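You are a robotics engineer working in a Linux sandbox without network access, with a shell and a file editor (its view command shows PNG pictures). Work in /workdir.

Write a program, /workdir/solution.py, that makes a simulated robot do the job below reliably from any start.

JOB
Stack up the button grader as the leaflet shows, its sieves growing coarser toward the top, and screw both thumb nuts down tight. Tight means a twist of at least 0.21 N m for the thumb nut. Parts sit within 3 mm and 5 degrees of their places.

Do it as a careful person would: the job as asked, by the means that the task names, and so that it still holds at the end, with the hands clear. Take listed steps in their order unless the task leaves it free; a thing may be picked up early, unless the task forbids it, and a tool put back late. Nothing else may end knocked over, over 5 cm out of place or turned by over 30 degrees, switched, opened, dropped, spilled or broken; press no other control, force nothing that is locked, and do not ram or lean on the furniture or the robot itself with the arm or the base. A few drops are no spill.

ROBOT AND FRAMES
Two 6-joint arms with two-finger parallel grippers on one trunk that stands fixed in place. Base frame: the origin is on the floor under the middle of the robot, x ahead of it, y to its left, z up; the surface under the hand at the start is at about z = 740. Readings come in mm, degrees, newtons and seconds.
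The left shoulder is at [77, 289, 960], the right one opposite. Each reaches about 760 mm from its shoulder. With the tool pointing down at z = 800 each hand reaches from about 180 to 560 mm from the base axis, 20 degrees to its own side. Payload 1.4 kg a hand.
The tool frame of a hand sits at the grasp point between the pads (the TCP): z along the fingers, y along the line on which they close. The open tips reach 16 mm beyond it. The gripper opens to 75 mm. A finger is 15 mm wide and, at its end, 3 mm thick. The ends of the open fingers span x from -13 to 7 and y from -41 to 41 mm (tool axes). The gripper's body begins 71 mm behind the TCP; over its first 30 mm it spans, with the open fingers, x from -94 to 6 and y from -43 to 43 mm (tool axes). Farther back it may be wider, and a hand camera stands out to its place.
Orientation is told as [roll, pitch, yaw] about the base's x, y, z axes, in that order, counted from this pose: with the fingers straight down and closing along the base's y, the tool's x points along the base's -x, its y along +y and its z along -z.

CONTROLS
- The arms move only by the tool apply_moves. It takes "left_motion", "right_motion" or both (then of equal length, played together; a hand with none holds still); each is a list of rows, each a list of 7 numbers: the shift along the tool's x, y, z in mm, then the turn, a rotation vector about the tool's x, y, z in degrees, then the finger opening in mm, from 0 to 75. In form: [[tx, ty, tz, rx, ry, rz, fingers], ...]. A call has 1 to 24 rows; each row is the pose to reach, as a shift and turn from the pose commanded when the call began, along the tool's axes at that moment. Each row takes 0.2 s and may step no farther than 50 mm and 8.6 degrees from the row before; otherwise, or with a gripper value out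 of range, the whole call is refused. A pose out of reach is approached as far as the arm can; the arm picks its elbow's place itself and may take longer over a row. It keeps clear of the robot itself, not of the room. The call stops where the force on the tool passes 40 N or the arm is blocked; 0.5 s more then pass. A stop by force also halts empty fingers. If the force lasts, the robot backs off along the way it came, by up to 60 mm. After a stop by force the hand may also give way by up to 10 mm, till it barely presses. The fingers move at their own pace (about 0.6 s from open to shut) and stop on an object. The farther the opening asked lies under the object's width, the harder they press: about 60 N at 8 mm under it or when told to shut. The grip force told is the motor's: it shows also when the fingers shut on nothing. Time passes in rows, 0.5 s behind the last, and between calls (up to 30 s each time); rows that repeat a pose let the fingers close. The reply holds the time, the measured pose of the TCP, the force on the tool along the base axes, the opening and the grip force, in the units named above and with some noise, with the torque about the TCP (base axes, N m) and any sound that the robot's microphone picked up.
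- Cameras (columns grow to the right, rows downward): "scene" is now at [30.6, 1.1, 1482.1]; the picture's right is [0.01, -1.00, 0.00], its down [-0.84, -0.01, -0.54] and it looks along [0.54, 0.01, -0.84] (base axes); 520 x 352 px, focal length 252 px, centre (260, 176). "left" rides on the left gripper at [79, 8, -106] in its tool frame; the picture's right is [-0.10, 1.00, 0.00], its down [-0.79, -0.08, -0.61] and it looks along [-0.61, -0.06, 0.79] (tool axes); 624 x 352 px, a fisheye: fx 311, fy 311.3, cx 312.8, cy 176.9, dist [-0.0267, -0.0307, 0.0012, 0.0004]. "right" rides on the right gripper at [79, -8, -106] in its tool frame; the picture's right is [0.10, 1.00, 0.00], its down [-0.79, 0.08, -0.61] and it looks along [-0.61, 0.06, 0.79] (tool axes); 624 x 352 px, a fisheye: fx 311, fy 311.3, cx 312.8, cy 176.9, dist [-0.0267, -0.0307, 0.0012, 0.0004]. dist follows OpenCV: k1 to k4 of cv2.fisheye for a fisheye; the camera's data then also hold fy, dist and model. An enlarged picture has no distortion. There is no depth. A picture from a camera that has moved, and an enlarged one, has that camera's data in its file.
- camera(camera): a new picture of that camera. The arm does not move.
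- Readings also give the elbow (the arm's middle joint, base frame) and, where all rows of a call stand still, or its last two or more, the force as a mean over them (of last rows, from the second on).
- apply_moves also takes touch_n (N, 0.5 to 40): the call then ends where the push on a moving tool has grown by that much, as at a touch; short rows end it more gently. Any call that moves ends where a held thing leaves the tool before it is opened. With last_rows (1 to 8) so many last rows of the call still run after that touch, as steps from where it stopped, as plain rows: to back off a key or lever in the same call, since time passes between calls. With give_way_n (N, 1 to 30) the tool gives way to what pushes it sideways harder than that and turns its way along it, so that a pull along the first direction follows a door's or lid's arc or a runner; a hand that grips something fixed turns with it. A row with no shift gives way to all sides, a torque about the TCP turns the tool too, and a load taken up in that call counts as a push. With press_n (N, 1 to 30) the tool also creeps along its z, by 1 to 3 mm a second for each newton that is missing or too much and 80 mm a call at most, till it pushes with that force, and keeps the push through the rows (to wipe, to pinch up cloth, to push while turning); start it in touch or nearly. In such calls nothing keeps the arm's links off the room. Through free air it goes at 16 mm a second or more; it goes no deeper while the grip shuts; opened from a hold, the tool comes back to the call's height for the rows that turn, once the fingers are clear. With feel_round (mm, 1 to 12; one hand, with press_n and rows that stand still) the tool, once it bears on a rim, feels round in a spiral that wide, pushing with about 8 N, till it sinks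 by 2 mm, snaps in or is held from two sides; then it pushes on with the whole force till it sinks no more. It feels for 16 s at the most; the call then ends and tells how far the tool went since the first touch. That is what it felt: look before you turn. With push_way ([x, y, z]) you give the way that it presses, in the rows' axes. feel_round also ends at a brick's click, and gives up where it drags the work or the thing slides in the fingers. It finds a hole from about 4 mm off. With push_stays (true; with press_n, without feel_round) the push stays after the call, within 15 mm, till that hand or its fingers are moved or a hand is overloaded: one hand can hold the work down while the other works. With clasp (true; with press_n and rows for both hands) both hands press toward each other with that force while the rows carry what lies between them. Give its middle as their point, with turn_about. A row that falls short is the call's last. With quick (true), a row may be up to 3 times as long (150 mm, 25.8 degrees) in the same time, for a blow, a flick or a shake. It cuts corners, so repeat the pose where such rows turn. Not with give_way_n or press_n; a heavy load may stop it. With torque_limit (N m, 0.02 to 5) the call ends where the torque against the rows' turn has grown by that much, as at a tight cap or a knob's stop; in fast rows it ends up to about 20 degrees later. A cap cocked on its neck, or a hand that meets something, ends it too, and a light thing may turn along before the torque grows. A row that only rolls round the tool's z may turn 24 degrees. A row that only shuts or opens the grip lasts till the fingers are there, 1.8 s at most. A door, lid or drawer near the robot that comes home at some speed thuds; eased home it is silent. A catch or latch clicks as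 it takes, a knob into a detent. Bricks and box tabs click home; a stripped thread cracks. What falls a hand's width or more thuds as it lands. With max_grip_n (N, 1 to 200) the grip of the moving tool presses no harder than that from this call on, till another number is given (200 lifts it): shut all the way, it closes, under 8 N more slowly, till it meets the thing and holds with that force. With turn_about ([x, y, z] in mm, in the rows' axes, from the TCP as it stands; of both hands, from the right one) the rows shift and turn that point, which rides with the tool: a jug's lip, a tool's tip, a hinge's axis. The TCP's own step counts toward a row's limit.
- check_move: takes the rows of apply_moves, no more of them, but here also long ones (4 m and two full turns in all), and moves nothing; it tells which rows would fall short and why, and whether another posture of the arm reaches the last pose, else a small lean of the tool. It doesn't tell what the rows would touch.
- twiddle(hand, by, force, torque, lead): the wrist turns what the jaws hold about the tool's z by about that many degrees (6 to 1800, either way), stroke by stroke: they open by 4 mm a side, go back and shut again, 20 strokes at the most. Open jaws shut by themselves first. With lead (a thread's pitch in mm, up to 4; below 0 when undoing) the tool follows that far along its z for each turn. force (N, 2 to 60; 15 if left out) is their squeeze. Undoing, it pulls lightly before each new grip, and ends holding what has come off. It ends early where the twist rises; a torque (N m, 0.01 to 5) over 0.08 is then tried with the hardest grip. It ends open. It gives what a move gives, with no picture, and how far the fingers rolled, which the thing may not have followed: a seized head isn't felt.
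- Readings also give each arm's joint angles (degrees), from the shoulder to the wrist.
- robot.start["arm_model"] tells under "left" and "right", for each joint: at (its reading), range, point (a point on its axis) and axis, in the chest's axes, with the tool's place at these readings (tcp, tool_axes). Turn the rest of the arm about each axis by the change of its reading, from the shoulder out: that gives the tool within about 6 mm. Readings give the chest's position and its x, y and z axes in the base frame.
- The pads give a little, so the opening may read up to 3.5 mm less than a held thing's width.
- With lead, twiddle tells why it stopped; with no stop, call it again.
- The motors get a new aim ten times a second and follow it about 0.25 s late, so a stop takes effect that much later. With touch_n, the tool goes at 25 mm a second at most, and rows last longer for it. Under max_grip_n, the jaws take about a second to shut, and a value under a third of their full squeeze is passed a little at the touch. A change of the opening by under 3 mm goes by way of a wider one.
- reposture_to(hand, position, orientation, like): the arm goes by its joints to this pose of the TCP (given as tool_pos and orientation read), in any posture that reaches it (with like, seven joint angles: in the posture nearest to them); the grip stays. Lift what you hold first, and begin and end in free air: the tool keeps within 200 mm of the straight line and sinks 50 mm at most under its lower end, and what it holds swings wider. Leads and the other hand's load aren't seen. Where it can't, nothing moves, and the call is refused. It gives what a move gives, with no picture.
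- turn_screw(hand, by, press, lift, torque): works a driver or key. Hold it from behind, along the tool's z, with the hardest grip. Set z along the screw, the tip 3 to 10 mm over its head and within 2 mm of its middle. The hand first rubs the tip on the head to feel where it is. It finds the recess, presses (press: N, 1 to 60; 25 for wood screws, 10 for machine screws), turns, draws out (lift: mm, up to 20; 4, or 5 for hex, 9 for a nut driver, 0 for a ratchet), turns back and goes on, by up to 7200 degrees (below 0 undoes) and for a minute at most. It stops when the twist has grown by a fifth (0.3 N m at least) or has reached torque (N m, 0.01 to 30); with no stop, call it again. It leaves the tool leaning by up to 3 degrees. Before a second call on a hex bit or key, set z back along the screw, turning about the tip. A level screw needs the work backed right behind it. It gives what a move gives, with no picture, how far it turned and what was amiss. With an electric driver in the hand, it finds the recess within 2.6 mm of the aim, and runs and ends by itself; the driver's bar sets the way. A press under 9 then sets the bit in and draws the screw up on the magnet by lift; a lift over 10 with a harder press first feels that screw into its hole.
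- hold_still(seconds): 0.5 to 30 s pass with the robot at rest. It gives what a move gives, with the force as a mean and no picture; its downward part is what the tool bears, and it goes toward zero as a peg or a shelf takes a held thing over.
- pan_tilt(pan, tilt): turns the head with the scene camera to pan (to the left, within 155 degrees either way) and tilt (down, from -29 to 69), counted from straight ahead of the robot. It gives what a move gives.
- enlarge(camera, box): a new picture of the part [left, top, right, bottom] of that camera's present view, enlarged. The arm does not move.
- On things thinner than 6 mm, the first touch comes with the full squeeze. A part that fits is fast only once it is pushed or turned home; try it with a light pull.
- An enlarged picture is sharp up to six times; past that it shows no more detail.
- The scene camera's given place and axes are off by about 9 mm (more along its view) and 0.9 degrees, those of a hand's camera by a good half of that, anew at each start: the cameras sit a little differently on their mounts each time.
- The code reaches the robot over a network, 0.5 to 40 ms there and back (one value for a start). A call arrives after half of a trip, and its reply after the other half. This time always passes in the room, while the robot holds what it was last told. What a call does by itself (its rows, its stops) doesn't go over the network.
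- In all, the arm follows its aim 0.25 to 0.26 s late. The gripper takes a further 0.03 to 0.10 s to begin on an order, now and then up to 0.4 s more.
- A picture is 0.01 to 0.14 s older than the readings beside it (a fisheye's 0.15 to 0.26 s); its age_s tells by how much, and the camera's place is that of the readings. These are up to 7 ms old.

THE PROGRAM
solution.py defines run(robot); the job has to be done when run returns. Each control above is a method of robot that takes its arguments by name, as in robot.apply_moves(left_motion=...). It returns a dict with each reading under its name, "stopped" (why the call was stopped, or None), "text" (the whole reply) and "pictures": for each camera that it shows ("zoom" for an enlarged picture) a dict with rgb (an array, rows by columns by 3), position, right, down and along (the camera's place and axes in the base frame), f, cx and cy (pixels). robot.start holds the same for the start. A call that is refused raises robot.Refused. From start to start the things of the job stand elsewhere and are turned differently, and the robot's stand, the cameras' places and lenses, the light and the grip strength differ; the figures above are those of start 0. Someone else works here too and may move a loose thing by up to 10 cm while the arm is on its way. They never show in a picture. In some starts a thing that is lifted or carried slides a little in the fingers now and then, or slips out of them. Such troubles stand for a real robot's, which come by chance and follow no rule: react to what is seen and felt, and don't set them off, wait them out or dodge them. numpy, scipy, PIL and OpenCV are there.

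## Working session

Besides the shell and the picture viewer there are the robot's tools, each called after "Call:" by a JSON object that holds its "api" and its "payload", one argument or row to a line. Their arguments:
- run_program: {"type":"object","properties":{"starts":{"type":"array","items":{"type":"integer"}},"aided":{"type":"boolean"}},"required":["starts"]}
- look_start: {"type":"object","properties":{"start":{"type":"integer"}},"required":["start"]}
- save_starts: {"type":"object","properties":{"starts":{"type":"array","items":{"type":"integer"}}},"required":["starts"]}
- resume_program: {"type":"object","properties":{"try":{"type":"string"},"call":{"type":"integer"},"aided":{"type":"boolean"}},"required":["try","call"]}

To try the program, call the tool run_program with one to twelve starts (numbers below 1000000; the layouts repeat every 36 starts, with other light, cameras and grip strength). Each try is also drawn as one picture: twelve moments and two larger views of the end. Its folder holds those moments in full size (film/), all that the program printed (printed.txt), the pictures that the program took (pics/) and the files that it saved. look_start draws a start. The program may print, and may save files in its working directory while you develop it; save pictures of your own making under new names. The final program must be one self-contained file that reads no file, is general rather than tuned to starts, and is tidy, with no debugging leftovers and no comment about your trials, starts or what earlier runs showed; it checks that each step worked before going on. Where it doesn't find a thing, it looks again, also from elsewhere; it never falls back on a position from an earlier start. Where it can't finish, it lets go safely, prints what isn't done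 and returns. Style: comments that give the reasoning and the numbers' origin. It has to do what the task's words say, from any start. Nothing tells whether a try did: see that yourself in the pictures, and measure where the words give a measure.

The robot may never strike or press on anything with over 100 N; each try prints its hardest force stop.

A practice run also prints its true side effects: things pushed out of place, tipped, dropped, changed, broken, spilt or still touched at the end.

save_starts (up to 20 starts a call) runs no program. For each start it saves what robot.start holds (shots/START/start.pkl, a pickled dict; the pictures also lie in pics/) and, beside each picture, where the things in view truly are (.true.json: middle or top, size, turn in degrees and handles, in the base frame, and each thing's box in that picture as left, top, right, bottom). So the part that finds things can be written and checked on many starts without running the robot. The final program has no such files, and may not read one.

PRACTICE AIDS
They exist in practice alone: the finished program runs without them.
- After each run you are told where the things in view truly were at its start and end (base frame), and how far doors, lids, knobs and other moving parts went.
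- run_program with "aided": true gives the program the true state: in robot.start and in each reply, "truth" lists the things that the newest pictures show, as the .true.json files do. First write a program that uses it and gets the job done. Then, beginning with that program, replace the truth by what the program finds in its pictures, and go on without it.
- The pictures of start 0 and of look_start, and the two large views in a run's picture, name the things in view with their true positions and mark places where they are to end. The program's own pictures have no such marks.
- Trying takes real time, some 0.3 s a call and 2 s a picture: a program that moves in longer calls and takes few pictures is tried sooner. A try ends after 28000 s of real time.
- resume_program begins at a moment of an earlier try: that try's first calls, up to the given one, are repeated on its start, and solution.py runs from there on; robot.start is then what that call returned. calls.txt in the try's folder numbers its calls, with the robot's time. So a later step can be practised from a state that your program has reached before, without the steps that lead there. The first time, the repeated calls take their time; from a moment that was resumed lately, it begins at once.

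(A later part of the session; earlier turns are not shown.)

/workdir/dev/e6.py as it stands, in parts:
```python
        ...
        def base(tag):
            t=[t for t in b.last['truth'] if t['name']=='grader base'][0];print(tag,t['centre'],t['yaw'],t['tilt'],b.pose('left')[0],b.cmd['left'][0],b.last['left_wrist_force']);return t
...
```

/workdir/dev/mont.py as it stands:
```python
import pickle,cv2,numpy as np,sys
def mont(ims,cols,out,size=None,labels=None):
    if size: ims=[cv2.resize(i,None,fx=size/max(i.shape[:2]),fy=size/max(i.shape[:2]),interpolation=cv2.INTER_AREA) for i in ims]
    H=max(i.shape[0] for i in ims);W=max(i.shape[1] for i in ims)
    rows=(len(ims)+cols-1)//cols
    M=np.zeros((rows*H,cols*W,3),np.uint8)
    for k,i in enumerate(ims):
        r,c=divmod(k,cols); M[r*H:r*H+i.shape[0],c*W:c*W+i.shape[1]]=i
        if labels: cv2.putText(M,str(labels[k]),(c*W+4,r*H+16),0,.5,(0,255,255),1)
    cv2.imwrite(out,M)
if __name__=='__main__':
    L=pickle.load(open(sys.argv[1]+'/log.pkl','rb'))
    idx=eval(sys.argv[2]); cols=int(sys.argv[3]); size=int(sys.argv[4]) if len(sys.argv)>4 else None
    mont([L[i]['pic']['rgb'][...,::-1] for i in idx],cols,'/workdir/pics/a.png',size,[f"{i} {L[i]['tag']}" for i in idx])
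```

View /workdir/start0/pics/000_scene.png

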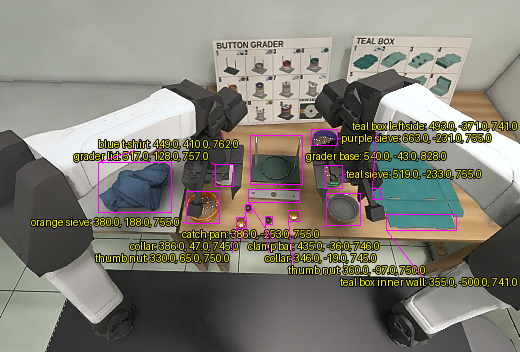

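```bash
cd /workdir; python3 dev/lay.py; cp pics/a.png pics/lay.png; cat dev/e7.py; python3 -c "
import pickle,numpy as np
s=pickle.load(open('shots/0/start.pkl','rb'))
print(s.keys());print(s['arm_model']['right']);print({k:v for k,v in s['pictures']['right'].items() if k!='rgb'});print({k:v for k,v in s['pictures']['scene'].items() if k!='rgb'})
"; ls runs/*
```

```text
{'name': 'teal box left front ear', 'centre': [404.0, -371.0, 741.0], 'handles': [[382.0, -380.0, 741.0]], 'moves': 'turns', 'axis': [0.0, 1.0, 0.0], 'pivot': [433.0, -370.0, 741.0], 'now': -0.0, 'shut_open': [90.0, 0.0], 'box': [38, 136, 64, 168]}
{'name': 'teal box left side', 'centre': [493.0, -371.0, 741.0], 'moves': 'turns', 'axis': [1.0, 0.0, 0.0], 'pivot': [493.0, -394.0, 741.0], 'now': 0.0, 'shut_open': [90.0, 0.0], 'box': [52, 162, 94, 214]}
{'name': 'blue t-shirt', 'centre': [449.0, 410.0, 762.0], 'corners': [[541.0, 332.0, 744.0], [503.0, 490.0, 756.0], [379.0, 505.0, 742.0], [372.0, 331.0, 752.0]], 'top_z': 804.0, 'own_corners': [[423.0, 426.0, 741.0], [466.0, 378.0, 776.0], [463.0, 330.0, 773.0], [413.0, 511.0, 746.0]], 'lies_open': 0.25, 'neck': [552.0, 348.0, 744.0], 'box': [462, 51, 588, 184]}
{'name': 'teal box inner wall', 'centre': [355.0, -500.0, 741.0], 'handles': [[341.0, -500.0, 741.0]], 'moves': 'turns', 'axis': [0.0, 1.0, 0.0], 'pivot': [377.0, -500.0, 741.0], 'now': -0.0, 'shut_open': [90.0, 0.0], 'box': [-4, 122, 41, 160]}
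{'name': 'teal box left front ear', 'centre': [404.0, -371.0, 741.0], 'handles': [[382.0, -380.0, 741.0]], 'moves': 'turns', 'axis': [0.0, 1.0, 0.0], 'pivot': [433.0, -370.0, 741.0], 'now': -0.0, 'shut_open': [90.0, 0.0], 'box': [160, 71, 194, 115]}
{'name': 'teal box left side', 'centre': [493.0, -371.0, 741.0], 'moves': 'turns', 'axis': [1.0, 0.0, 0.0], 'pivot': [493.0, -394.0, 741.0], 'now': 0.0, 'shut_open': [90.0, 0.0], 'box': [163, 108, 199, 176]}
{'name': 'blue t-shirt', 'centre': [449.0, 410.0, 762.0], 'corners': [[541.0, 332.0, 744.0], [503.0, 490.0, 756.0], [379.0, 505.0, 742.0], [372.0, 331.0, 752.0]], 'top_z': 804.0, 'own_corners': [[423.0, 426.0, 741.0], [466.0, 378.0, 776.0], [463.0, 330.0, 773.0], [413.0, 511.0, 746.0]], 'lies_open': 0.25, 'neck': [552.0, 348.0, 744.0], 'box': [541, 159, 614, 234]}
{'name': 'teal box inner wall', 'centre': [355.0, -500.0, 741.0], 'handles': [[341.0, -500.0, 741.0]], 'moves': 'turns', 'axis': [0.0, 1.0, 0.0], 'pivot': [377.0, -500.0, 741.0], 'now': -0.0, 'shut_open': [90.0, 0.0], 'box': [58, 25, 169, 98]}
{'name': 'teal box left front ear', 'centre': [404.0, -371.0, 741.0], 'handles': [[382.0, -380.0, 741.0]], 'moves': 'turns', 'axis': [0.0, 1.0, 0.0], 'pivot': [433.0, -370.0, 741.0], 'now': -0.0, 'shut_open': [90.0, 0.0]}
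{'name': 'teal box left side', 'centre': [493.0, -371.0, 741.0], 'moves': 'turns', 'axis': [1.0, 0.0, 0.0], 'pivot': [493.0, -394.0, 741.0], 'now': 0.0, 'shut_open': [90.0, 0.0], 'box': [372, 188, 381, 199]}
{'name': 'blue t-shirt', 'centre': [449.0, 410.0, 762.0], 'corners': [[541.0, 332.0, 744.0], [503.0, 490.0, 756.0], [379.0, 505.0, 742.0], [372.0, 331.0, 752.0]], 'top_z': 804.0, 'own_corners': [[423.0, 426.0, 741.0], [466.0, 378.0, 776.0], [463.0, 330.0, 773.0], [413.0, 511.0, 746.0]], 'lies_open': 0.25, 'neck': [552.0, 348.0, 744.0], 'box': [98, 162, 171, 212]}
{'name': 'teal box inner wall', 'centre': [355.0, -500.0, 741.0], 'handles': [[341.0, -500.0, 741.0]], 'moves': 'turns', 'axis': [0.0, 1.0, 0.0], 'pivot': [377.0, -500.0, 741.0], 'now': -0.0, 'shut_open': [90.0, 0.0], 'box': [386, 214, 456, 230]}
{'catch pan', 'collar', 'grader base', 'clamp bar', 'purple sieve', 'pink sieve', 'teal sieve', 'grader lid', 'thumb nut', 'orange sieve'}
def run(robot):
    b=Bot(robot); D=[]
    try:
        pickle.dump(robot.start['arm_model'],open('model.pkl','wb'))
        rng=np.random.default_rng(2)
        for h,s in (('right',-1),('left',1)):
            b.call('reposture_to',hand=h,position=[230,s*470,990],orientation=[0,0,s*40]);b.cmd[h]=(np.array([230,s*470,990.]),rpy(0,0,s*40))
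        for h,s in (('right',-1),('left',1)):
            K=Kin(robot.start['arm_model'][h]);n=0
            def rec(tag,q):
                D.append((h,tag,q.copy(),K.ik(*b.pose(h),joints(b,h)),np.r_[b.last[h+'_wrist_force'],b.last[h+'_moment']],b.last['t']))
            while n<10:
                p=np.array([rng.uniform(330,520),s*rng.uniform(0,220),rng.uniform(950,990)])
                R=rpy(0,rng.uniform(-45,-10),-s*rng.uniform(-10,60))
                q=K.ik(p,R,np.array([20,30,90,50,90,0.]))
                if np.linalg.norm(K.fk(q)[0]-p)>.1 or (q<K.rng[:,0]+6).any() or (q>K.rng[:,1]-6).any() or q[2]<40 or q[1]<-5: continue
                n+=1;goq(b,h,K,q,hold=0);rec('fast',q)
                goq(b,h,K,q,hold=2);rec('wait',q)
                d=rng.choice([-1,1],6)
                if n<=3:
                    for k in list(range(1,11))+list(range(9,-5,-1)):
                        goq(b,h,K,q+d*k*.22,hold=0);rec('creep',q+d*k*.22)
                else:
                    for k in (3,3.2,0,-.2):
                        goq(b,h,K,q+d*k,hold=0);rec('step',q+d*k)
            goq(b,h,K,K.ik(np.array([230,s*470,990.]),rpy(0,0,s*40),np.array([-30,10,90,70,90,0.])))
    finally: pickle.dump(D,open('D.pkl','wb'))
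dict_keys(['stopped', 'text', 't', 'left_tool_pos', 'left_orientation', 'left_wrist_force', 'left_moment', 'left_width', 'left_grip_force', 'left_joint angles', 'left_elbow', 'right_tool_pos', 'right_orientation', 'right_wrist_force', 'right_moment', 'right_width', 'right_grip_force', 'right_joint angles', 'right_elbow', 'chest position', 'chest axes', 'head pan, tilt', 'pictures', 'arm_model'])
{'at': [26.05, 6.91, 0.0, 92.44, 79.93, 90.57, 25.92], 'range': [[-148.0, 173.0], [-88.0, 118.0], [0.0, 0.0], [2.0, 175.0], [-88.0, 88.0], [2.0, 178.0], [-118.0, 118.0]], 'point': [[60.0, -300.0, -40.9], [78.0, -291.2, 0.0], [78.0, -291.2, 0.0], [106.5, -277.2, 262.1], [332.4, -166.8, 281.5], [368.8, -149.0, 208.0], [333.8, -166.5, 172.2]], 'axis': [[0.0, 0.0, 1.0], [-0.4392, 0.8984, 0.0], [0.0, 0.0, 0.0], [-0.4392, 0.8984, 0.0], [-0.4392, 0.8984, 0.0], [-0.8983, -0.4392, -0.0125], [0.0156, -0.0035, -0.9999]], 'slides': [False, False, False, False, False, False, False], 'tcp': [291.9, -167.1, 40.5], 'tool_axes': [[-0.9999, -0.0022, -0.0156], [-0.0022, 1.0, -0.0035], [0.0156, -0.0035, -0.9999]]}
{'position': array([ 211.3, -174.5, 1105.6]), 'right': array([-0.1007,  0.9949, -0.0064]), 'down': array([0.7769, 0.0827, 0.6241]), 'along': array([ 0.6215,  0.0578, -0.7813]), 'f': 311.0, 'cx': 312.8, 'cy': 176.9, 'fy': 311.3, 'dist': array([-0.0267, -0.0307,  0.0012,  0.0004]), 'model': 'fisheye', 'age_s': 0.209}
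{'position': array([3.0600e+01, 1.1000e+00, 1.4821e+03]), 'right': array([ 0.0143, -0.9999,  0.    ]), 'down': array([-0.8405, -0.012 , -0.5417]), 'along': array([ 0.5417,  0.0077, -0.8406]), 'f': 252.1, 'cx': 260.0, 'cy': 176.0, 'age_s': 0.029}
runs/002_start0:
calls.txt
film
film.png
pics
printed.txt
solution.py

runs/003_start0:
calls.txt
film
film.png
log.pkl
pics
printed.txt
solution.py

runs/004_start0:
calls.txt
film
film.png
log.pkl
pics
printed.txt
solution.py

runs/005_start0:
calls.txt
film
film.png
log.pkl
out.txt
pics
printed.txt
solution.py

runs/006_start3:
calls.txt
film
film.png
log.pkl
pics
printed.txt
solution.py

runs/006_start6:
calls.txt
film
film.png
log.pkl
pics
printed.txt
solution.py

runs/006_start9:
calls.txt
film
film.png
log.pkl
pics
printed.txt
solution.py

runs/007_start0:
calls.txt
film
film.png
log.pkl
model.pkl
out.txt
pics
printed.txt
show.txt
solution.py

runs/007_start15:
calls.txt
film
film.png
log.pkl
model.pkl
out.txt
pics
printed.txt
show.txt
solution.py

runs/008_start5:
calls.txt
film
film.png
log.pkl
pics
printed.txt
show.txt
solution.py

runs/009_start1:
D.pkl
calls.txt
film
film.png
model.pkl
pics
printed.txt
solution.py

runs/010_start1:
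D.pkl
calls.txt
film
film.png
model.pkl
pics
printed.txt
solution.py
```

View /workdir/pics/lay.png

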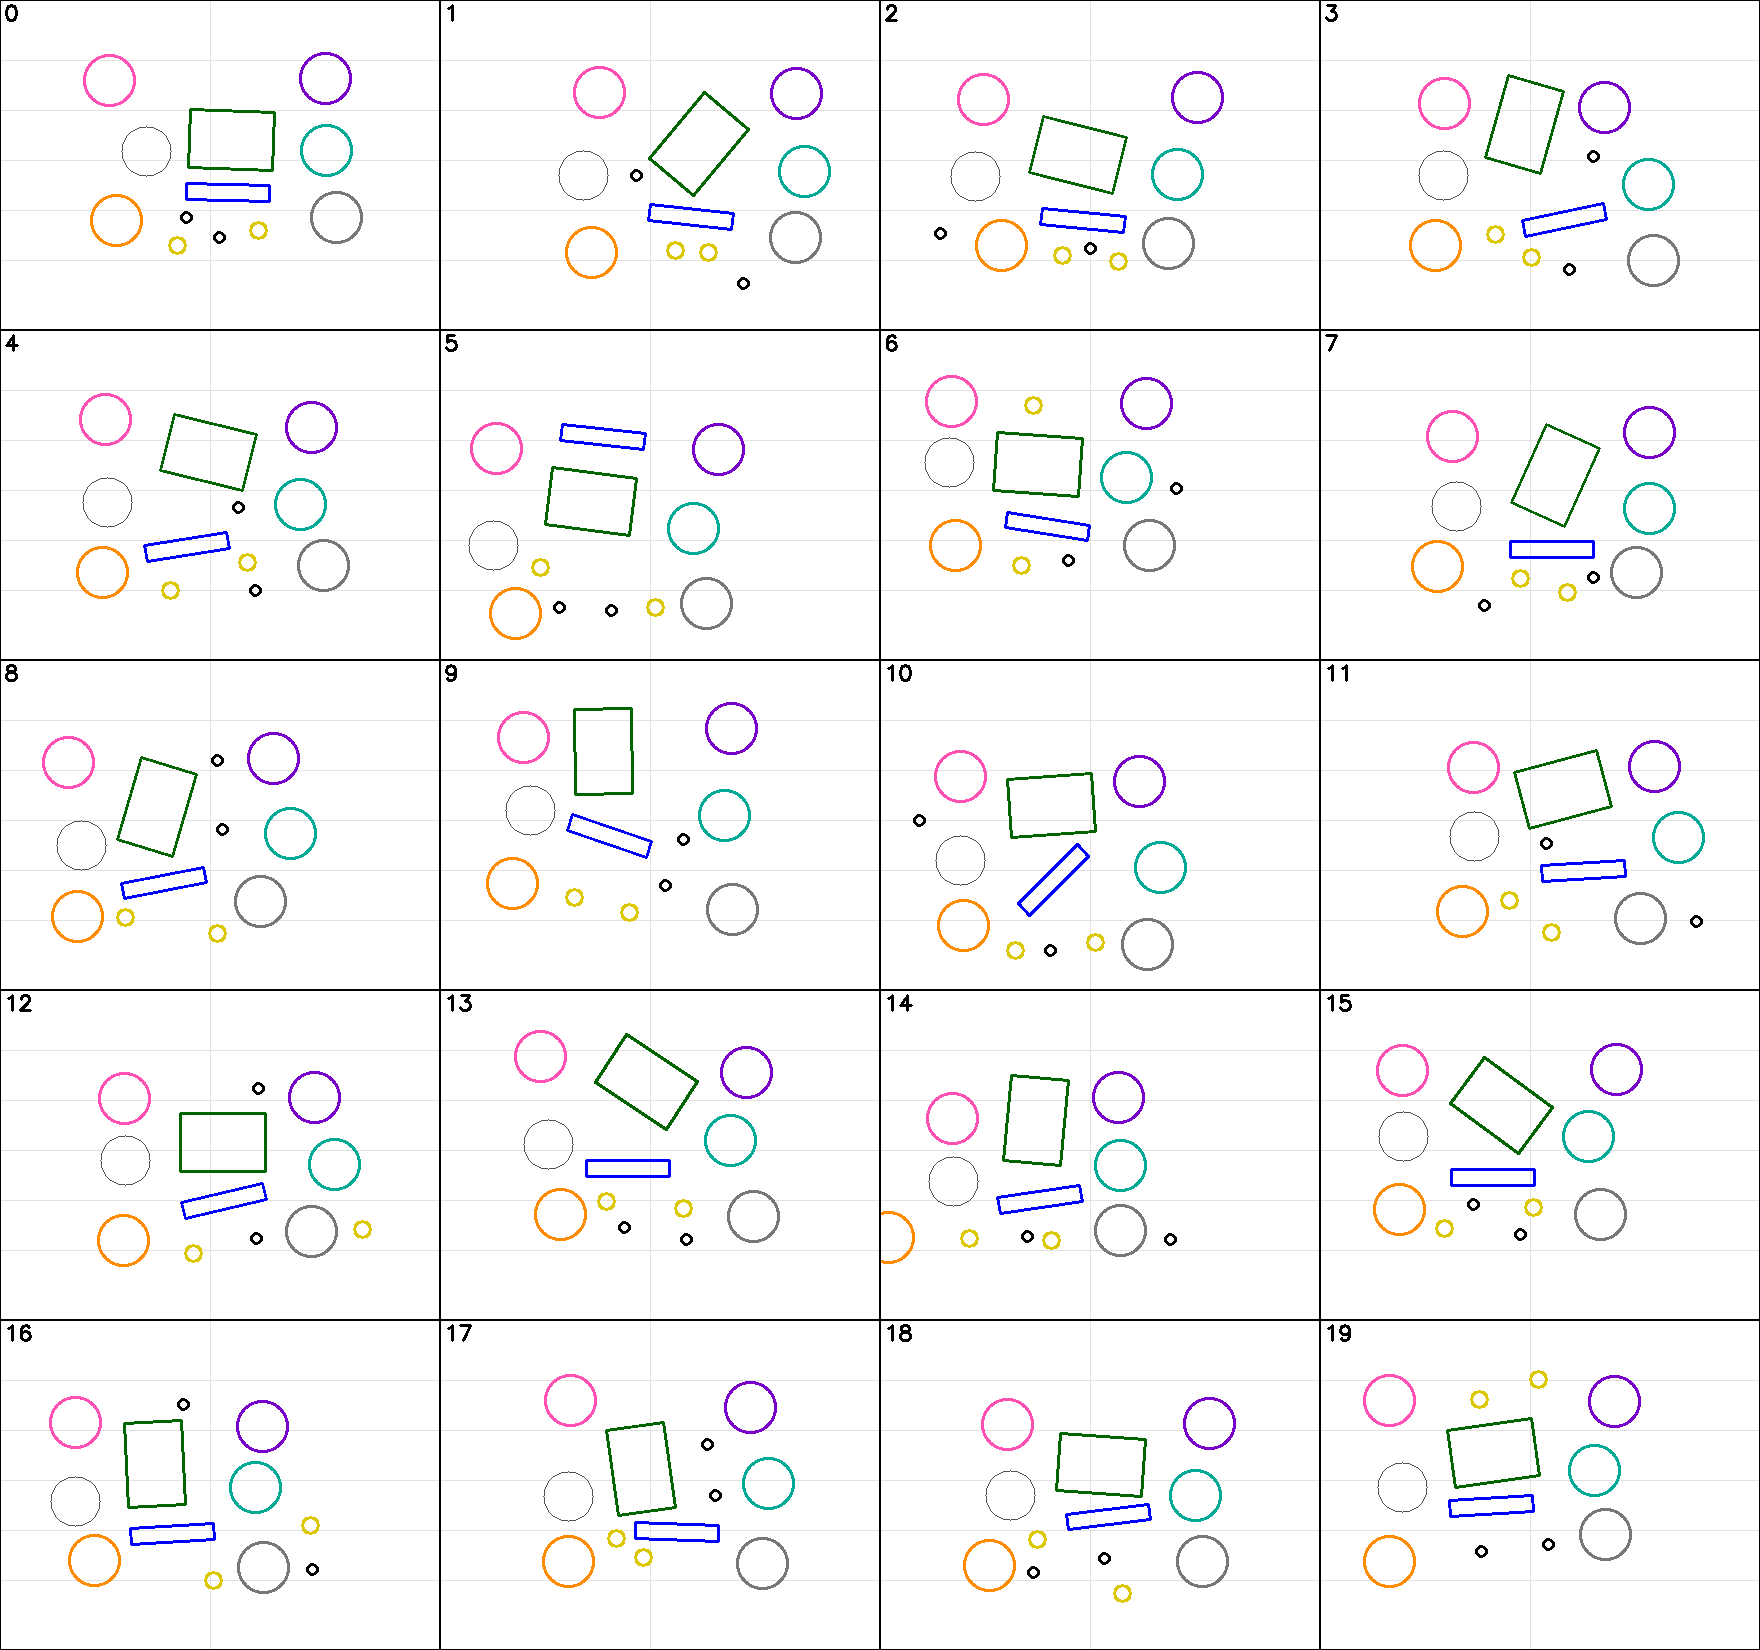

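```bash
cd /workdir; head -12 runs/006_start3/calls.txt | cut -c1-200; grep -h enlarge runs/003_start0/calls.txt | cut -c1-160 | head -30; python3 -c "
import pickle,numpy as np
L=pickle.load(open('runs/003_start0/log.pkl','rb'))
for i,l in enumerate(L[:30]):
    p=l['pic'];print(i,l['n'],l['tag'],p['rgb'].shape,round(p['f'],1),p['cx'],p['cy'])
D=pickle.load(open('runs/010_start1/D.pkl','rb'));print(D[3][-1])
"; cat dev/e4.py | head -40
```

```text
1 1.7 s reposture_to
2 3.4 s reposture_to
3 4.5 s pan_tilt
4 4.5 s camera
5 4.5 s enlarge
6 4.5 s enlarge
7 7.8 s apply_moves
8 7.8 s enlarge
9 10.7 s apply_moves
10 14.0 s apply_moves
11 14.0 s enlarge
12 17.2 s apply_moves
24 23.4 s enlarge
25 23.4 s enlarge
26 23.5 s enlarge
30 26.6 s enlarge
33 27.7 s enlarge
36 28.7 s enlarge
39 29.7 s enlarge
0 3 right:v (352, 624, 3) 311.0 312.8 176.9
1 5 right:v (352, 624, 3) 311.0 312.8 176.9
2 7 right:v (352, 624, 3) 311.0 312.8 176.9
3 9 right:v (352, 624, 3) 311.0 312.8 176.9
4 11 right:v (352, 624, 3) 311.0 312.8 176.9
5 13 right:v (352, 624, 3) 311.0 312.8 176.9
6 15 right:v (352, 624, 3) 311.0 312.8 176.9
7 17 right:v (352, 624, 3) 311.0 312.8 176.9
8 19 right:v (352, 624, 3) 311.0 312.8 176.9
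9 21 right:v (352, 624, 3) 311.0 312.8 176.9
10 23 right:v (352, 624, 3) 311.0 312.8 176.9
11 24 right:z:mid (624, 624, 3) 542.3 313.8 313.8
12 25 right:z:sq (624, 624, 3) 1784.8 697.8 479.5
13 26 right:z:all (624, 624, 3) 145.5 311.8 311.8
14 29 right:w (352, 624, 3) 311.0 312.8 176.9
15 30 right:z:w (624, 624, 3) 542.3 313.8 313.8
16 32 right:w (352, 624, 3) 311.0 312.8 176.9
17 33 right:z:w (624, 624, 3) 542.3 313.8 313.8
18 35 right:w (352, 624, 3) 311.0 312.8 176.9
19 36 right:z:w (624, 624, 3) 542.3 313.8 313.8
20 38 right:w (352, 624, 3) 311.0 312.8 176.9
21 39 right:z:w (624, 624, 3) 542.3 313.8 313.8
22 42 right:other (352, 624, 3) 311.0 312.8 176.9
23 43 scene: (352, 520, 3) 252.1 260.0 176.0
24 45 right:other (352, 624, 3) 311.0 312.8 176.9
25 46 scene: (352, 520, 3) 252.1 260.0 176.0
t: 9.9
left_tool_pos: [233.5, 474.5, 988.4]
left_orientation: [0.7, -0.6, 40.1]
left_wrist_force: [2.4, 2.0, 1.2]
left_mean force: [2.5, 1.98, 0.9]
left_moment: [0.12, -0.01, 0.02]
left_width: 75.2
left_grip_force: 0.0
left_joint angles: [-44.0, 3.2, 0.0, 99.3, 76.8, 90.7, -3.9]
left_elbow: [84.8, 323.8, 1224.6]
right_tool_pos: [401.5, -232.1, 941.6]
right_orientation: [-0.3, -35.4, 19.8]
right_wrist_force: [0.0, -0.9, 1.5]
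right_mean force: [-0.03, -0.93, 1.56]
right_moment: [-0.02, 0.09, -0.01]
right_width: 74.9
right_grip_force: 0.0
right_joint angles: [9.7, -4.1, 0.0, 121.7, 27.4, 84.5, -8.3]
right_elbow: [57.3, -302.3, 1223.4]
right joints allow a turn about the tool's z of: [130.0, -110.0]
chest position: [0.1, 0.2, 959.8]
chest axes: [[1.0, 0.0, 0.0], [0.0, 1.0, 0.0], [0.0, 0.0, 1.0]]
head pan, tilt: [-10.4, 58.7]
def run(robot):
    b=Bot(robot); b.scene=robot.start['pictures']['scene']
    try:
        b.call('reposture_to',hand='left',position=[230,470,990],orientation=[0,0,40]);b.call('reposture_to',hand='right',position=[230,-470,990],orientation=[0,0,-40])
        b.cmd={h:b.pose(h) for h in b.cmd}
        b.call('pan_tilt',pan=0,tilt=60); b.scene=b.cam('scene','full')
        zoom_on(b,'scene',[470,0,740],330,'table')
        T={}
        for t in b.last['truth']: T.setdefault(t['name'],[]).append(np.array(t['centre']))
        zoom_on(b,'scene',T['grader base'][0]+[-60,0,-60],170,'base')
        P=T['grader base'][0]
        for h,s in (('left',1),('right',-1)):
            b.go(h,[P[0]-200,P[1]+s*130,960],rpy(0,-20,-s*25),hold=1)
            zoom_on(b,h,P+[-60,0,-70],230,'base')
            b.go(h,[230,s*470,990],rpy(0,0,s*40))
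    finally: dump()
```

```bash
cd /workdir; python3 dev/mont.py runs/003_start0 "[15,17,19,21]" 2 624
```

```text
(no output)
```

View /workdir/pics/a.png

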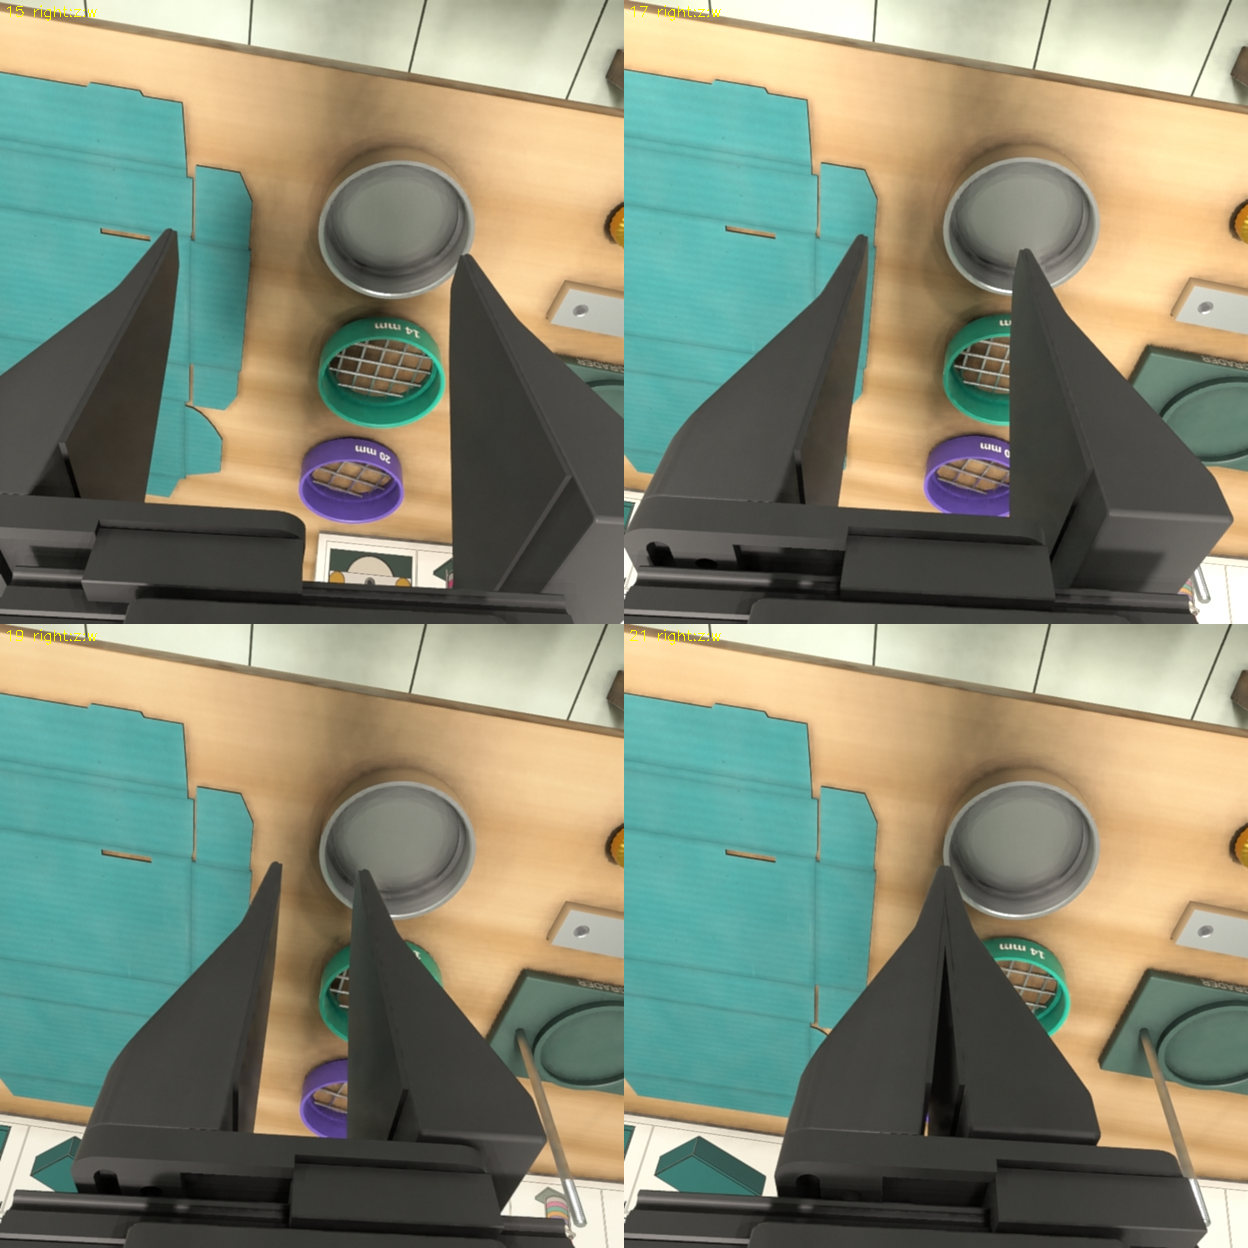

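```bash
cd /workdir; cat dev/e6.py; cut -c1-250 runs/008_start5/show.txt | head -40; python3 -c "
import pickle,numpy as np
L=pickle.load(open('runs/003_start0/log.pkl','rb'))
print(L[13]['pic']['rgb'][::60,312])
"
```

```text
def run(robot):
    b=Bot(robot); b.scene=robot.start['pictures']['scene']
    try:
        b.call('reposture_to',hand='left',position=[230,470,990],orientation=[0,0,40]);b.call('reposture_to',hand='right',position=[230,-470,990],orientation=[0,0,-40])
        b.cmd={h:b.pose(h) for h in b.cmd}
        b.call('pan_tilt',pan=0,tilt=60); b.scene=b.cam('scene','full')
        def base(tag):
            t=[t for t in b.last['truth'] if t['name']=='grader base'][0];print(tag,t['centre'],t['yaw'],t['tilt'],b.pose('left')[0],b.cmd['left'][0],b.last['left_wrist_force']);return t
        t=base('start');a=math.radians(t['yaw']);u=np.array([math.cos(a),math.sin(a),0])*67
        if u[1]<0:u=-u
        P=np.array([*t['centre'][:2],740+58.])+u
        h='left';K=Kin(robot.start['arm_model'][h]);R=rpy(0,-60,-15)
        q=K.ik(P-R[:,2]*10+[-70,20,120],R,np.array([20,30,90,50,90,0.]));goq(b,h,K,q)
        b.go(h,P+[-40,10,10],R,hold=1);b.go(h,P+R[:,2]*3,R,hold=1,step=10)
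        b.zoom(h,[132,0,492,330],'rod');b.go(h,w=0,hold=4);b.show(h)
        for i in range(1,9):
            b.go(h,P+[-25*i,0,0],R,step=6);b.show(h);b.cam('scene');base(i)
        p,R=b.pose(h);b.go(h,p,R);b.go(h,w=75,hold=3);b.go(h,p-R[:,2]*60)
        for w in (75,40,12):
            b.go(h,[300,250,900],rpy(0,0,0),w=w,hold=3);b.zoom(h,[192,60,432,300],'fing')
    finally: dump()
[9]  left p=[484.6 181.6 807.4] rpy=[  2.4 -61.  -18.1] err=[-3.07 -2.23 10.9 ] [ 0.85 -1.3  -1.01] F=[-8.4, 1.4, 4.4] M=[0.27, -0.69, -0.1] w=7.5 g=55.8 q=[15.9, 28.7, 0.0, 140.4, -50.2, 90.5, -1.1]
[10]  left p=[472.  180.9 807.9] rpy=[  2.8 -62.3 -17.7] err=[11.83 -3.6   9.9 ] [ 0.65 -2.59 -0.25] F=[8.7, -2.7, -0.6] M=[0.41, -0.03, -0.09] w=7.5 g=56.2 q=[17.0, 28.0, 0.0, 144.2, -54.5, 92.2, -0.3]
[12]  left p=[447.6 187.1 807.9] rpy=[  2.6 -62.2 -16. ] err=[12.43  2.6   9.9 ] [ 0.62 -2.46  1.28] F=[7.3, -1.1, -2.4] M=[0.21, -0.73, 0.04] w=7.3 g=55.7 q=[17.9, 25.4, 0.0, 150.1, -57.6, 94.4, 0.9]
[14]  left p=[422.4 182.3 807.9] rpy=[  2.3 -62.  -16.6] err=[12.23 -2.2   9.9 ] [ 0.53 -2.23  0.41] F=[9.8, -4.5, -2.4] M=[0.67, 0.19, 0.19] w=7.5 g=56.1 q=[20.2, 23.0, 0.0, 155.4, -60.3, 95.5, 1.7]
[16]  left p=[397.1 182.5 807.9] rpy=[  2.1 -61.8 -16.4] err=[11.93 -2.    9.9 ] [ 0.5  -2.01  0.44] F=[7.9, -1.4, -2.2] M=[0.34, 0.01, 0.02] w=7.5 g=56.2 q=[22.2, 20.7, 0.0, 160.8, -63.1, 97.2, 2.8]
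[18]  left p=[372.2 181.4 808. ] rpy=[  2.2 -61.7 -16.7] err=[12.03 -3.1  10.  ] [ 0.57 -1.93  0.22] F=[9.6, -1.5, -0.5] M=[0.4, 0.09, 0.04] w=7.5 g=55.9 q=[25.0, 18.7, 0.0, 165.9, -65.9, 99.4, 3.9]
[20]  left p=[346.7 181.7 807.3] rpy=[  1.7 -61.4 -16.1] err=[11.53 -2.8   9.3 ] [ 0.43 -1.57  0.38] F=[8.6, -1.4, 0.8] M=[0.66, 0.66, 0.12] w=7.5 g=55.9 q=[28.2, 16.9, 0.0, 170.9, -68.6, 102.3, 5.9]
[22]  left p=[332.  181.2 807.5] rpy=[  1.7 -61.5 -15.8] err=[21.83 -3.3   9.5 ] [ 0.4  -1.67  0.68] F=[8.4, -1.3, -0.9] M=[0.35, 0.01, -0.04] w=7.3 g=56.1 q=[30.8, 16.1, 0.0, 173.7, -70.3, 104.9, 7.4]
[24]  left p=[332.  181.2 807.5] rpy=[  1.7 -61.5 -15.8] err=[46.83 -3.3   9.5 ] [ 0.4  -1.67  0.68] F=[8.6, -2.5, -0.8] M=[0.31, 0.0, 0.0] w=7.3 g=55.9 q=[30.8, 16.1, 0.0, 173.7, -70.3, 104.9, 7.4]
[[173 171 162]
 [136 136 126]
 [110 112 101]
 [ 85  86  79]
 [ 30  56  41]
 [ 36 112  89]
 [208 207 190]
 [ 34  34  32]
 [ 59  56  50]
 [ 28  27  21]
 [ 45  41  34]]
```

```bash
mkdir -p /workdir/dev/src; cd /workdir/dev/src
cat > 10_geometry.py <<'EOF'
"""Stack up the button grader as its leaflet shows and screw both thumb nuts down tight.

The parts fit within about a millimetre, while the arms' readings are off by ten times that
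and their joints are soft and sticky. So the program rests on three things:

* one Kalman filter over the places of all parts and the errors of arms and cameras, fed by
  fitting the parts' outlines to the pictures (Belief, Eyes);
* a servo that leads each joint's command by that joint's friction (Arm);
* a planner that picks hand, grip and way for each part from a clearance model (Room).

Lengths are in mm, angles in degrees, forces in N. Poses are 4 x 4 matrices.
"""
import itertools
import math

import cv2
import numpy as np
from scipy.linalg import block_diag
from scipy.spatial import ConvexHull
from scipy.spatial.transform import Rotation

TABLE = 740.0                     # height of the table top, from the task
DOWN = np.diag([-1.0, 1.0, -1.0])  # the tool's axes at roll = pitch = yaw = 0, from the task


class Trouble(Exception):
    """A step did not work; the text says what was seen or felt."""


# ---------------------------------------------------------------------------------- geometry

def pose(place=(0, 0, 0), axes=np.eye(3)):
    result = np.eye(4)
    result[:3, :3], result[:3, 3] = axes, place
    return result


def turn(vector):
    return cv2.Rodrigues(np.radians(np.asarray(vector, float)))[0]


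def spin(angle):
    return pose(axes=turn([0, 0, angle]))


def nudge(step):
    """The pose for a shift and a rotation vector, six numbers in all."""
    return pose(step[:3], turn(step[3:]))


def inverse(poses):
    return np.linalg.inv(poses)


def gap(start, end):
    """Shift and rotation vector from one pose to another, in the axes they are given in."""
    swing = end[..., :3, :3] @ np.swapaxes(start[..., :3, :3], -1, -2)
    angles = Rotation.from_matrix(swing.reshape(-1, 3, 3)).as_rotvec(degrees=True)
    return np.concatenate([end[..., :3, 3] - start[..., :3, 3],
                           angles.reshape(swing.shape[:-1])], axis=-1)


def shifted(start, step):
    """The pose moved by a shift, and turned by a rotation vector, in the outer axes."""
    axes = turn(step[3:]) @ start[:3, :3] if len(step) > 3 else start[:3, :3]
    return pose(start[:3, 3] + step[:3], axes)


def raised(poses, height):
    result = np.array(poses)
    result[..., 2, 3] += height
    return result


def carry(poses, points):
    return np.asarray(points) @ np.swapaxes(poses[..., :3, :3], -1, -2) + poses[..., None, :3, 3]


def length(vectors):
    return np.linalg.norm(vectors, axis=-1)


def unit(vectors):
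    return vectors / (length(vectors)[..., None] + 1e-12)


def skew(vector):
    return np.cross(np.eye(3), vector)


def transfer(offset):
    """How a small move of a frame shows in a frame fixed to it, each in its own axes."""
    back = offset[:3, :3].T
    return np.block([[back, -np.radians(back @ skew(offset[:3, 3]))], [np.zeros((3, 3)), back]])


def aimed(heading, pitch):
    """Tool axes with the fingers leaning by pitch from straight down toward heading."""
    return turn([0, 0, heading]) @ turn([0, -pitch, 0]) @ DOWN


def yaw_of(place):
    return math.degrees(math.atan2(place[1, 0], place[0, 0]))


def tilt_of(place):
    return math.degrees(math.acos(min(1.0, place[2, 2])))


def levelled(place):
    """The same place and yaw, but standing upright on the table."""
    return pose([place[0, 3], place[1, 3], TABLE]) @ spin(yaw_of(place))


class Tube:
    """An upright tube, or with no bore a cylinder, whose axis stands at x."""

    def __init__(self, bore, radius, bottom, top, x=0.0):
        self.bore, self.radius, self.bottom, self.top, self.x = bore, radius, bottom, top, x

    def pierced(self, points, rays, first, last, skin):
        """Which of the rays pass more than skin deep through it between first and last."""
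        rise = np.where(abs(rays[:, 2]) < 1e-9, 1e-9, rays[:, 2])
        low = (self.bottom + skin - points[:, 2]) / rise
        high = (self.top - skin - points[:, 2]) / rise
        enter = np.maximum(np.minimum(low, high), first)
        leave = np.minimum(np.maximum(low, high), last)
        flat, along = points[:, :2] - [self.x, 0], rays[:, :2]
        nearest = np.clip(-(flat * along).sum(1) / ((along ** 2).sum(1) + 1e-12), enter, leave)
        near, *ends = (length(flat + t[:, None] * along) for t in (nearest, enter, leave))
        return ((enter <= leave) & (near < self.radius - skin)
                & (np.maximum(*ends) > self.bore + skin))

    def distance(self, points):
        radius = np.hypot(points[..., 0] - self.x, points[..., 1])
        side = np.maximum(radius - self.radius, self.bore - radius if self.bore else -np.inf)
        end = np.maximum(points[..., 2] - self.top, self.bottom - points[..., 2])
        return np.where((side > 0) & (end > 0), np.hypot(side, end), np.maximum(side, end))


class Hull:
    """The convex solid around some corners."""

    def __init__(self, corners):
        planes = np.unique(ConvexHull(corners).equations.round(6), axis=0)
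        self.normals, self.offsets = planes[:, :3].T, planes[:, 3]

    def pierced(self, points, rays, first, last, skin):
        slope = rays @ self.normals
        slope[abs(slope) < 1e-9] = 1e-9
        crossing = -(points @ self.normals + self.offsets + skin) / slope
        return (np.where(slope < 0, crossing, first).max(1).clip(first)
                <= np.where(slope > 0, crossing, last).min(1).clip(None, last))

    def distance(self, points):
        """Exact for a box, whose faces meet at right angles."""
        over = points @ self.normals + self.offsets
        return length(over.clip(0)) + over.max(-1).clip(None, 0)


def block(xs, ys, zs):
    return Hull(list(itertools.product(xs, ys, zs)))


def rectangle(x, y, z):
    corners = [(x, y, z), (-x, y, z), (-x, -y, z), (x, -y, z)]
    return list(zip(corners, corners[1:] + corners[:1]))


def pierced(solids, points, rays, first, last, skin):
    return np.any([solid.pierced(points, rays, first, last, skin) for solid in solids], axis=0)


class Shape:
    """What a thing looks like and where it is solid, z counted from its underside.

    Its edges are rings (x, radius, z), the two flanks of upright walls (x, radius, bottom, top)
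    and straight lines. Only the solids in `painted` show its colour: bare metal flanks mirror
    the table.
    """

    def __init__(self, colour, radius, height, solids, painted, rings=(), walls=(), lines=()):
        self.colour, self.radius, self.height = colour, radius, height
        self.solids, self.painted = solids, painted
        self.rings, self.walls, self.lines = rings, walls, lines

    def edges(self, eye, spacing):
        """Points along the edges as seen from eye, and the edges' directions there."""
        points, ways, lines = [], [], list(self.lines)
        for x, radius, z in self.rings:
            a = np.linspace(0, 2 * np.pi, int(2 * np.pi * radius / spacing) + 3, endpoint=False)
            points.append(np.c_[x + radius * np.cos(a), radius * np.sin(a), z + 0 * a])
            ways.append(np.c_[-np.sin(a), np.cos(a), 0 * a])
        for x, radius, bottom, top in self.walls:
            toward = math.atan2(eye[1], eye[0] - x)
            spread = math.acos(min(1.0, radius / math.hypot(eye[0] - x, eye[1])))
            for a in (toward - spread, toward + spread):
                foot = x + radius * math.cos(a), radius * math.sin(a)
                lines.append(((*foot, bottom), (*foot, top)))
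        for start, end in np.array(lines, float):
            count = int(length(end - start) / spacing) + 1
            points.append(start + (np.arange(count)[:, None] + 0.5) / count * (end - start))
            ways.append(np.tile(unit(end - start), (count, 1)))
        return np.vstack(points), np.vstack(ways)


# --------------------------------------------------------------------------------- the parts
# All sizes were measured by fitting these outlines to close pictures of the parts.

ROD_X, ROD_TOP = 67.0, 175.0


def tray(colour, bare=False):
    """A sieve or the pan: a wall on a spigot that enters the bore below with 0.5 mm of play."""
    return Shape(colour, 50, 31,
                 [Tube(46.5, 50, 7, 30.2), Tube(47.5, 50, 7, 31), Tube(0, 46, 0, 7)],
                 [Tube(0, 50, 30.99 if bare else 7, 31)],
                 rings=[(0, 50, 31), (0, 47.5, 31), (0, 46.5, 30), (0, 50, 7)],
                 walls=[(0, 50, 7, 31)])


PLATE = block((-84.9, 84.9), (-57.4, 57.4), (2.8, 12.8))
RODS = [Tube(0, 4, 0, ROD_TOP, x) for x in (ROD_X, -ROD_X)]
BASE = Shape('green', 102, ROD_TOP, [PLATE, Tube(46.75, 51.8, 12.8, 20.6), *RODS], [PLATE],
             rings=[(0, 51.8, 20.6), (0, 46.75, 20.6), (ROD_X, 3.3, ROD_TOP),
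                    (-ROD_X, 3.3, ROD_TOP)],
             walls=[(x, 3.95, 14, 172) for x in (ROD_X, -ROD_X)],
             lines=rectangle(84.9, 57.4, 12.8) + rectangle(84.9, 57.4, 2.8))
LID = Shape('white', 50, 35, [Tube(0, 50, 7, 10), Tube(0, 46, 0, 7), Tube(0, 8, 0, 34)],
            [Tube(0, 50, 7, 10)], rings=[(0, 50, 10), (0, 50, 7)], walls=[(0, 8, 10, 33)])
BAR = Shape('grey', 85, 12, [block((-83, 83), (-16, 16), (0, 12))],
            [block((-83, 83), (-16, 16), (11.9, 12))],
            rings=[(0, 10, 12), (ROD_X, 5.4, 12), (-ROD_X, 5.4, 12)], lines=rectangle(83, 16, 12))
COLLAR = Shape('dark', 11, 10, [Tube(4.5, 11, 1, 9), Tube(5.3, 11, 0, 10)],
               [Tube(0, 11, 0.2, 9.8)],
               rings=[(0, 11, 9.8), (0, 11, 0.2), (0, 5.3, 10)], walls=[(0, 11, 0, 10)])
NUT_BODY = [Tube(0, 15.6, 9.5, 19.7), Tube(0, 9.7, 0, 9.5)]
NUT = Shape('brass', 16, 21, NUT_BODY, NUT_BODY,
            rings=[(0, 15.6, 19.7), (0, 15.6, 9.5), (0, 9.7, 0)],
            walls=[(0, 15.6, 9.5, 19.7), (0, 9.7, 0, 9.5)])

# The leaflet's order, each part with the height of its underside in the finished stack. The
# sieves' labels read 11 (pink), 14 (teal), 17 (orange) and 20 mm (purple): coarser to the top.
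STACK = [('catch pan', tray('grey', bare=True), 14), ('pink sieve', tray('pink'), 38),
         ('teal sieve', tray('teal'), 62), ('orange sieve', tray('orange'), 86),
         ('purple sieve', tray('purple'), 110), ('lid', LID, 134), ('clamp bar', BAR, 144),
         ('collar', COLLAR, 156), ('collar', COLLAR, 156),
         ('thumb nut', NUT, 166), ('thumb nut', NUT, 166)]


def gripper(width):
    """The fingers at an opening, in tool axes, from corners triangulated in hand pictures."""
    solids, lines = [], []
    for side in (1, -1):
        def corners(*points):
            return [(x, side * (width / 2 + y), z) for x, y, z in points]
        tip = corners((4.1, 2, 17.2), (4.1, 0, 17.2), (-4.1, 0, 14.3), (-4.1, 2, 14.3))
        kink = corners((4.2, 6.9, -10), (4.2, 0, -10), (-19, 0, -10), (-19, 5, -10))
        root = corners((9.9, 22.1, -57), (10, 22, -66), (2, 3, -66), (-54, 0, -66), (-54, 15, -66))
        solids += [Hull(tip + kink), Hull(kink + root)]
        lines += [tip[:2], (tip[0], kink[0]), (kink[0], root[0])]
    carriage = block((-94, 10), (-70, 70), (-101, -62))
    return Shape('dark', 70, 0, solids + [carriage], solids, lines=lines)
EOF
cat > 20_belief.py <<'EOF'


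# -------------------------------------------------------------------------------- the filter

class Belief:
    """Everything that is only roughly known, with one covariance over all its errors."""

    def __init__(self):
        self.items, self.cov = [], np.zeros((0, 0))

    def enrol(self, item, sigma):
        item.slots = slice(len(self.cov), len(self.cov) + len(sigma))
        self.cov = block_diag(self.cov, np.diag(np.square(sigma)))
        self.items.append(item)

    def save(self):
        return [item.value for item in self.items], self.cov.copy()

    def restore(self, saved, error=None):
        """Go back to a saved belief, corrected by error if one is given."""
        self.cov = saved[1].copy()
        for item, value in zip(self.items, saved[0]):
            item.value = value if error is None else item.corrected(value, error[item.slots])


class Frame:
    """A pose relative to a parent; its error is a small move in its own axes."""

    def __init__(self, belief, parent, value, sigma):
        self.belief, self.parent, self.value = belief, parent, value
        belief.enrol(self, sigma)

    @staticmethod
    def corrected(value, error):
        return value @ nudge(error)

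    def pose(self):
        return self.value if self.parent is None else self.parent.pose() @ self.value

    def jacobian(self):
        """How all errors of the belief move this frame."""
        if self.parent is None:
            result = np.zeros((6, len(self.belief.cov)))
        else:
            result = transfer(self.value) @ self.parent.jacobian()
        result[:, self.slots] += np.eye(6)
        return result

    def loosen(self, sigma, keep=1.0):
        """Become less sure by sigma, keeping only a share of the present error."""
        cov = self.belief.cov
        cov[self.slots] *= keep
        cov[:, self.slots] *= keep
        cov[self.slots, self.slots] += np.diag(np.square(sigma))

    def put(self, parent, value, sigma):
        self.parent, self.value = parent, value
        self.loosen(sigma, keep=0.0)


def loose(shift, angle):
    return np.array([shift] * 3 + [angle] * 3, float)


def sliding(shift, angle):
    """The doubt about a thing that stands flat on something."""
    return np.array([shift, shift, 0.05, 0.03, 0.03, angle])


class Part(Frame):
    """A piece of the grader. Its parent is nothing (on the table), a hand or the base."""

    def __init__(self, belief, name, shape, level=0.0):
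        super().__init__(belief, None, np.eye(4), np.zeros(6))
        self.name, self.shape, self.level = name, shape, level
        self.known = False
EOF
```

```text
(no output)
```

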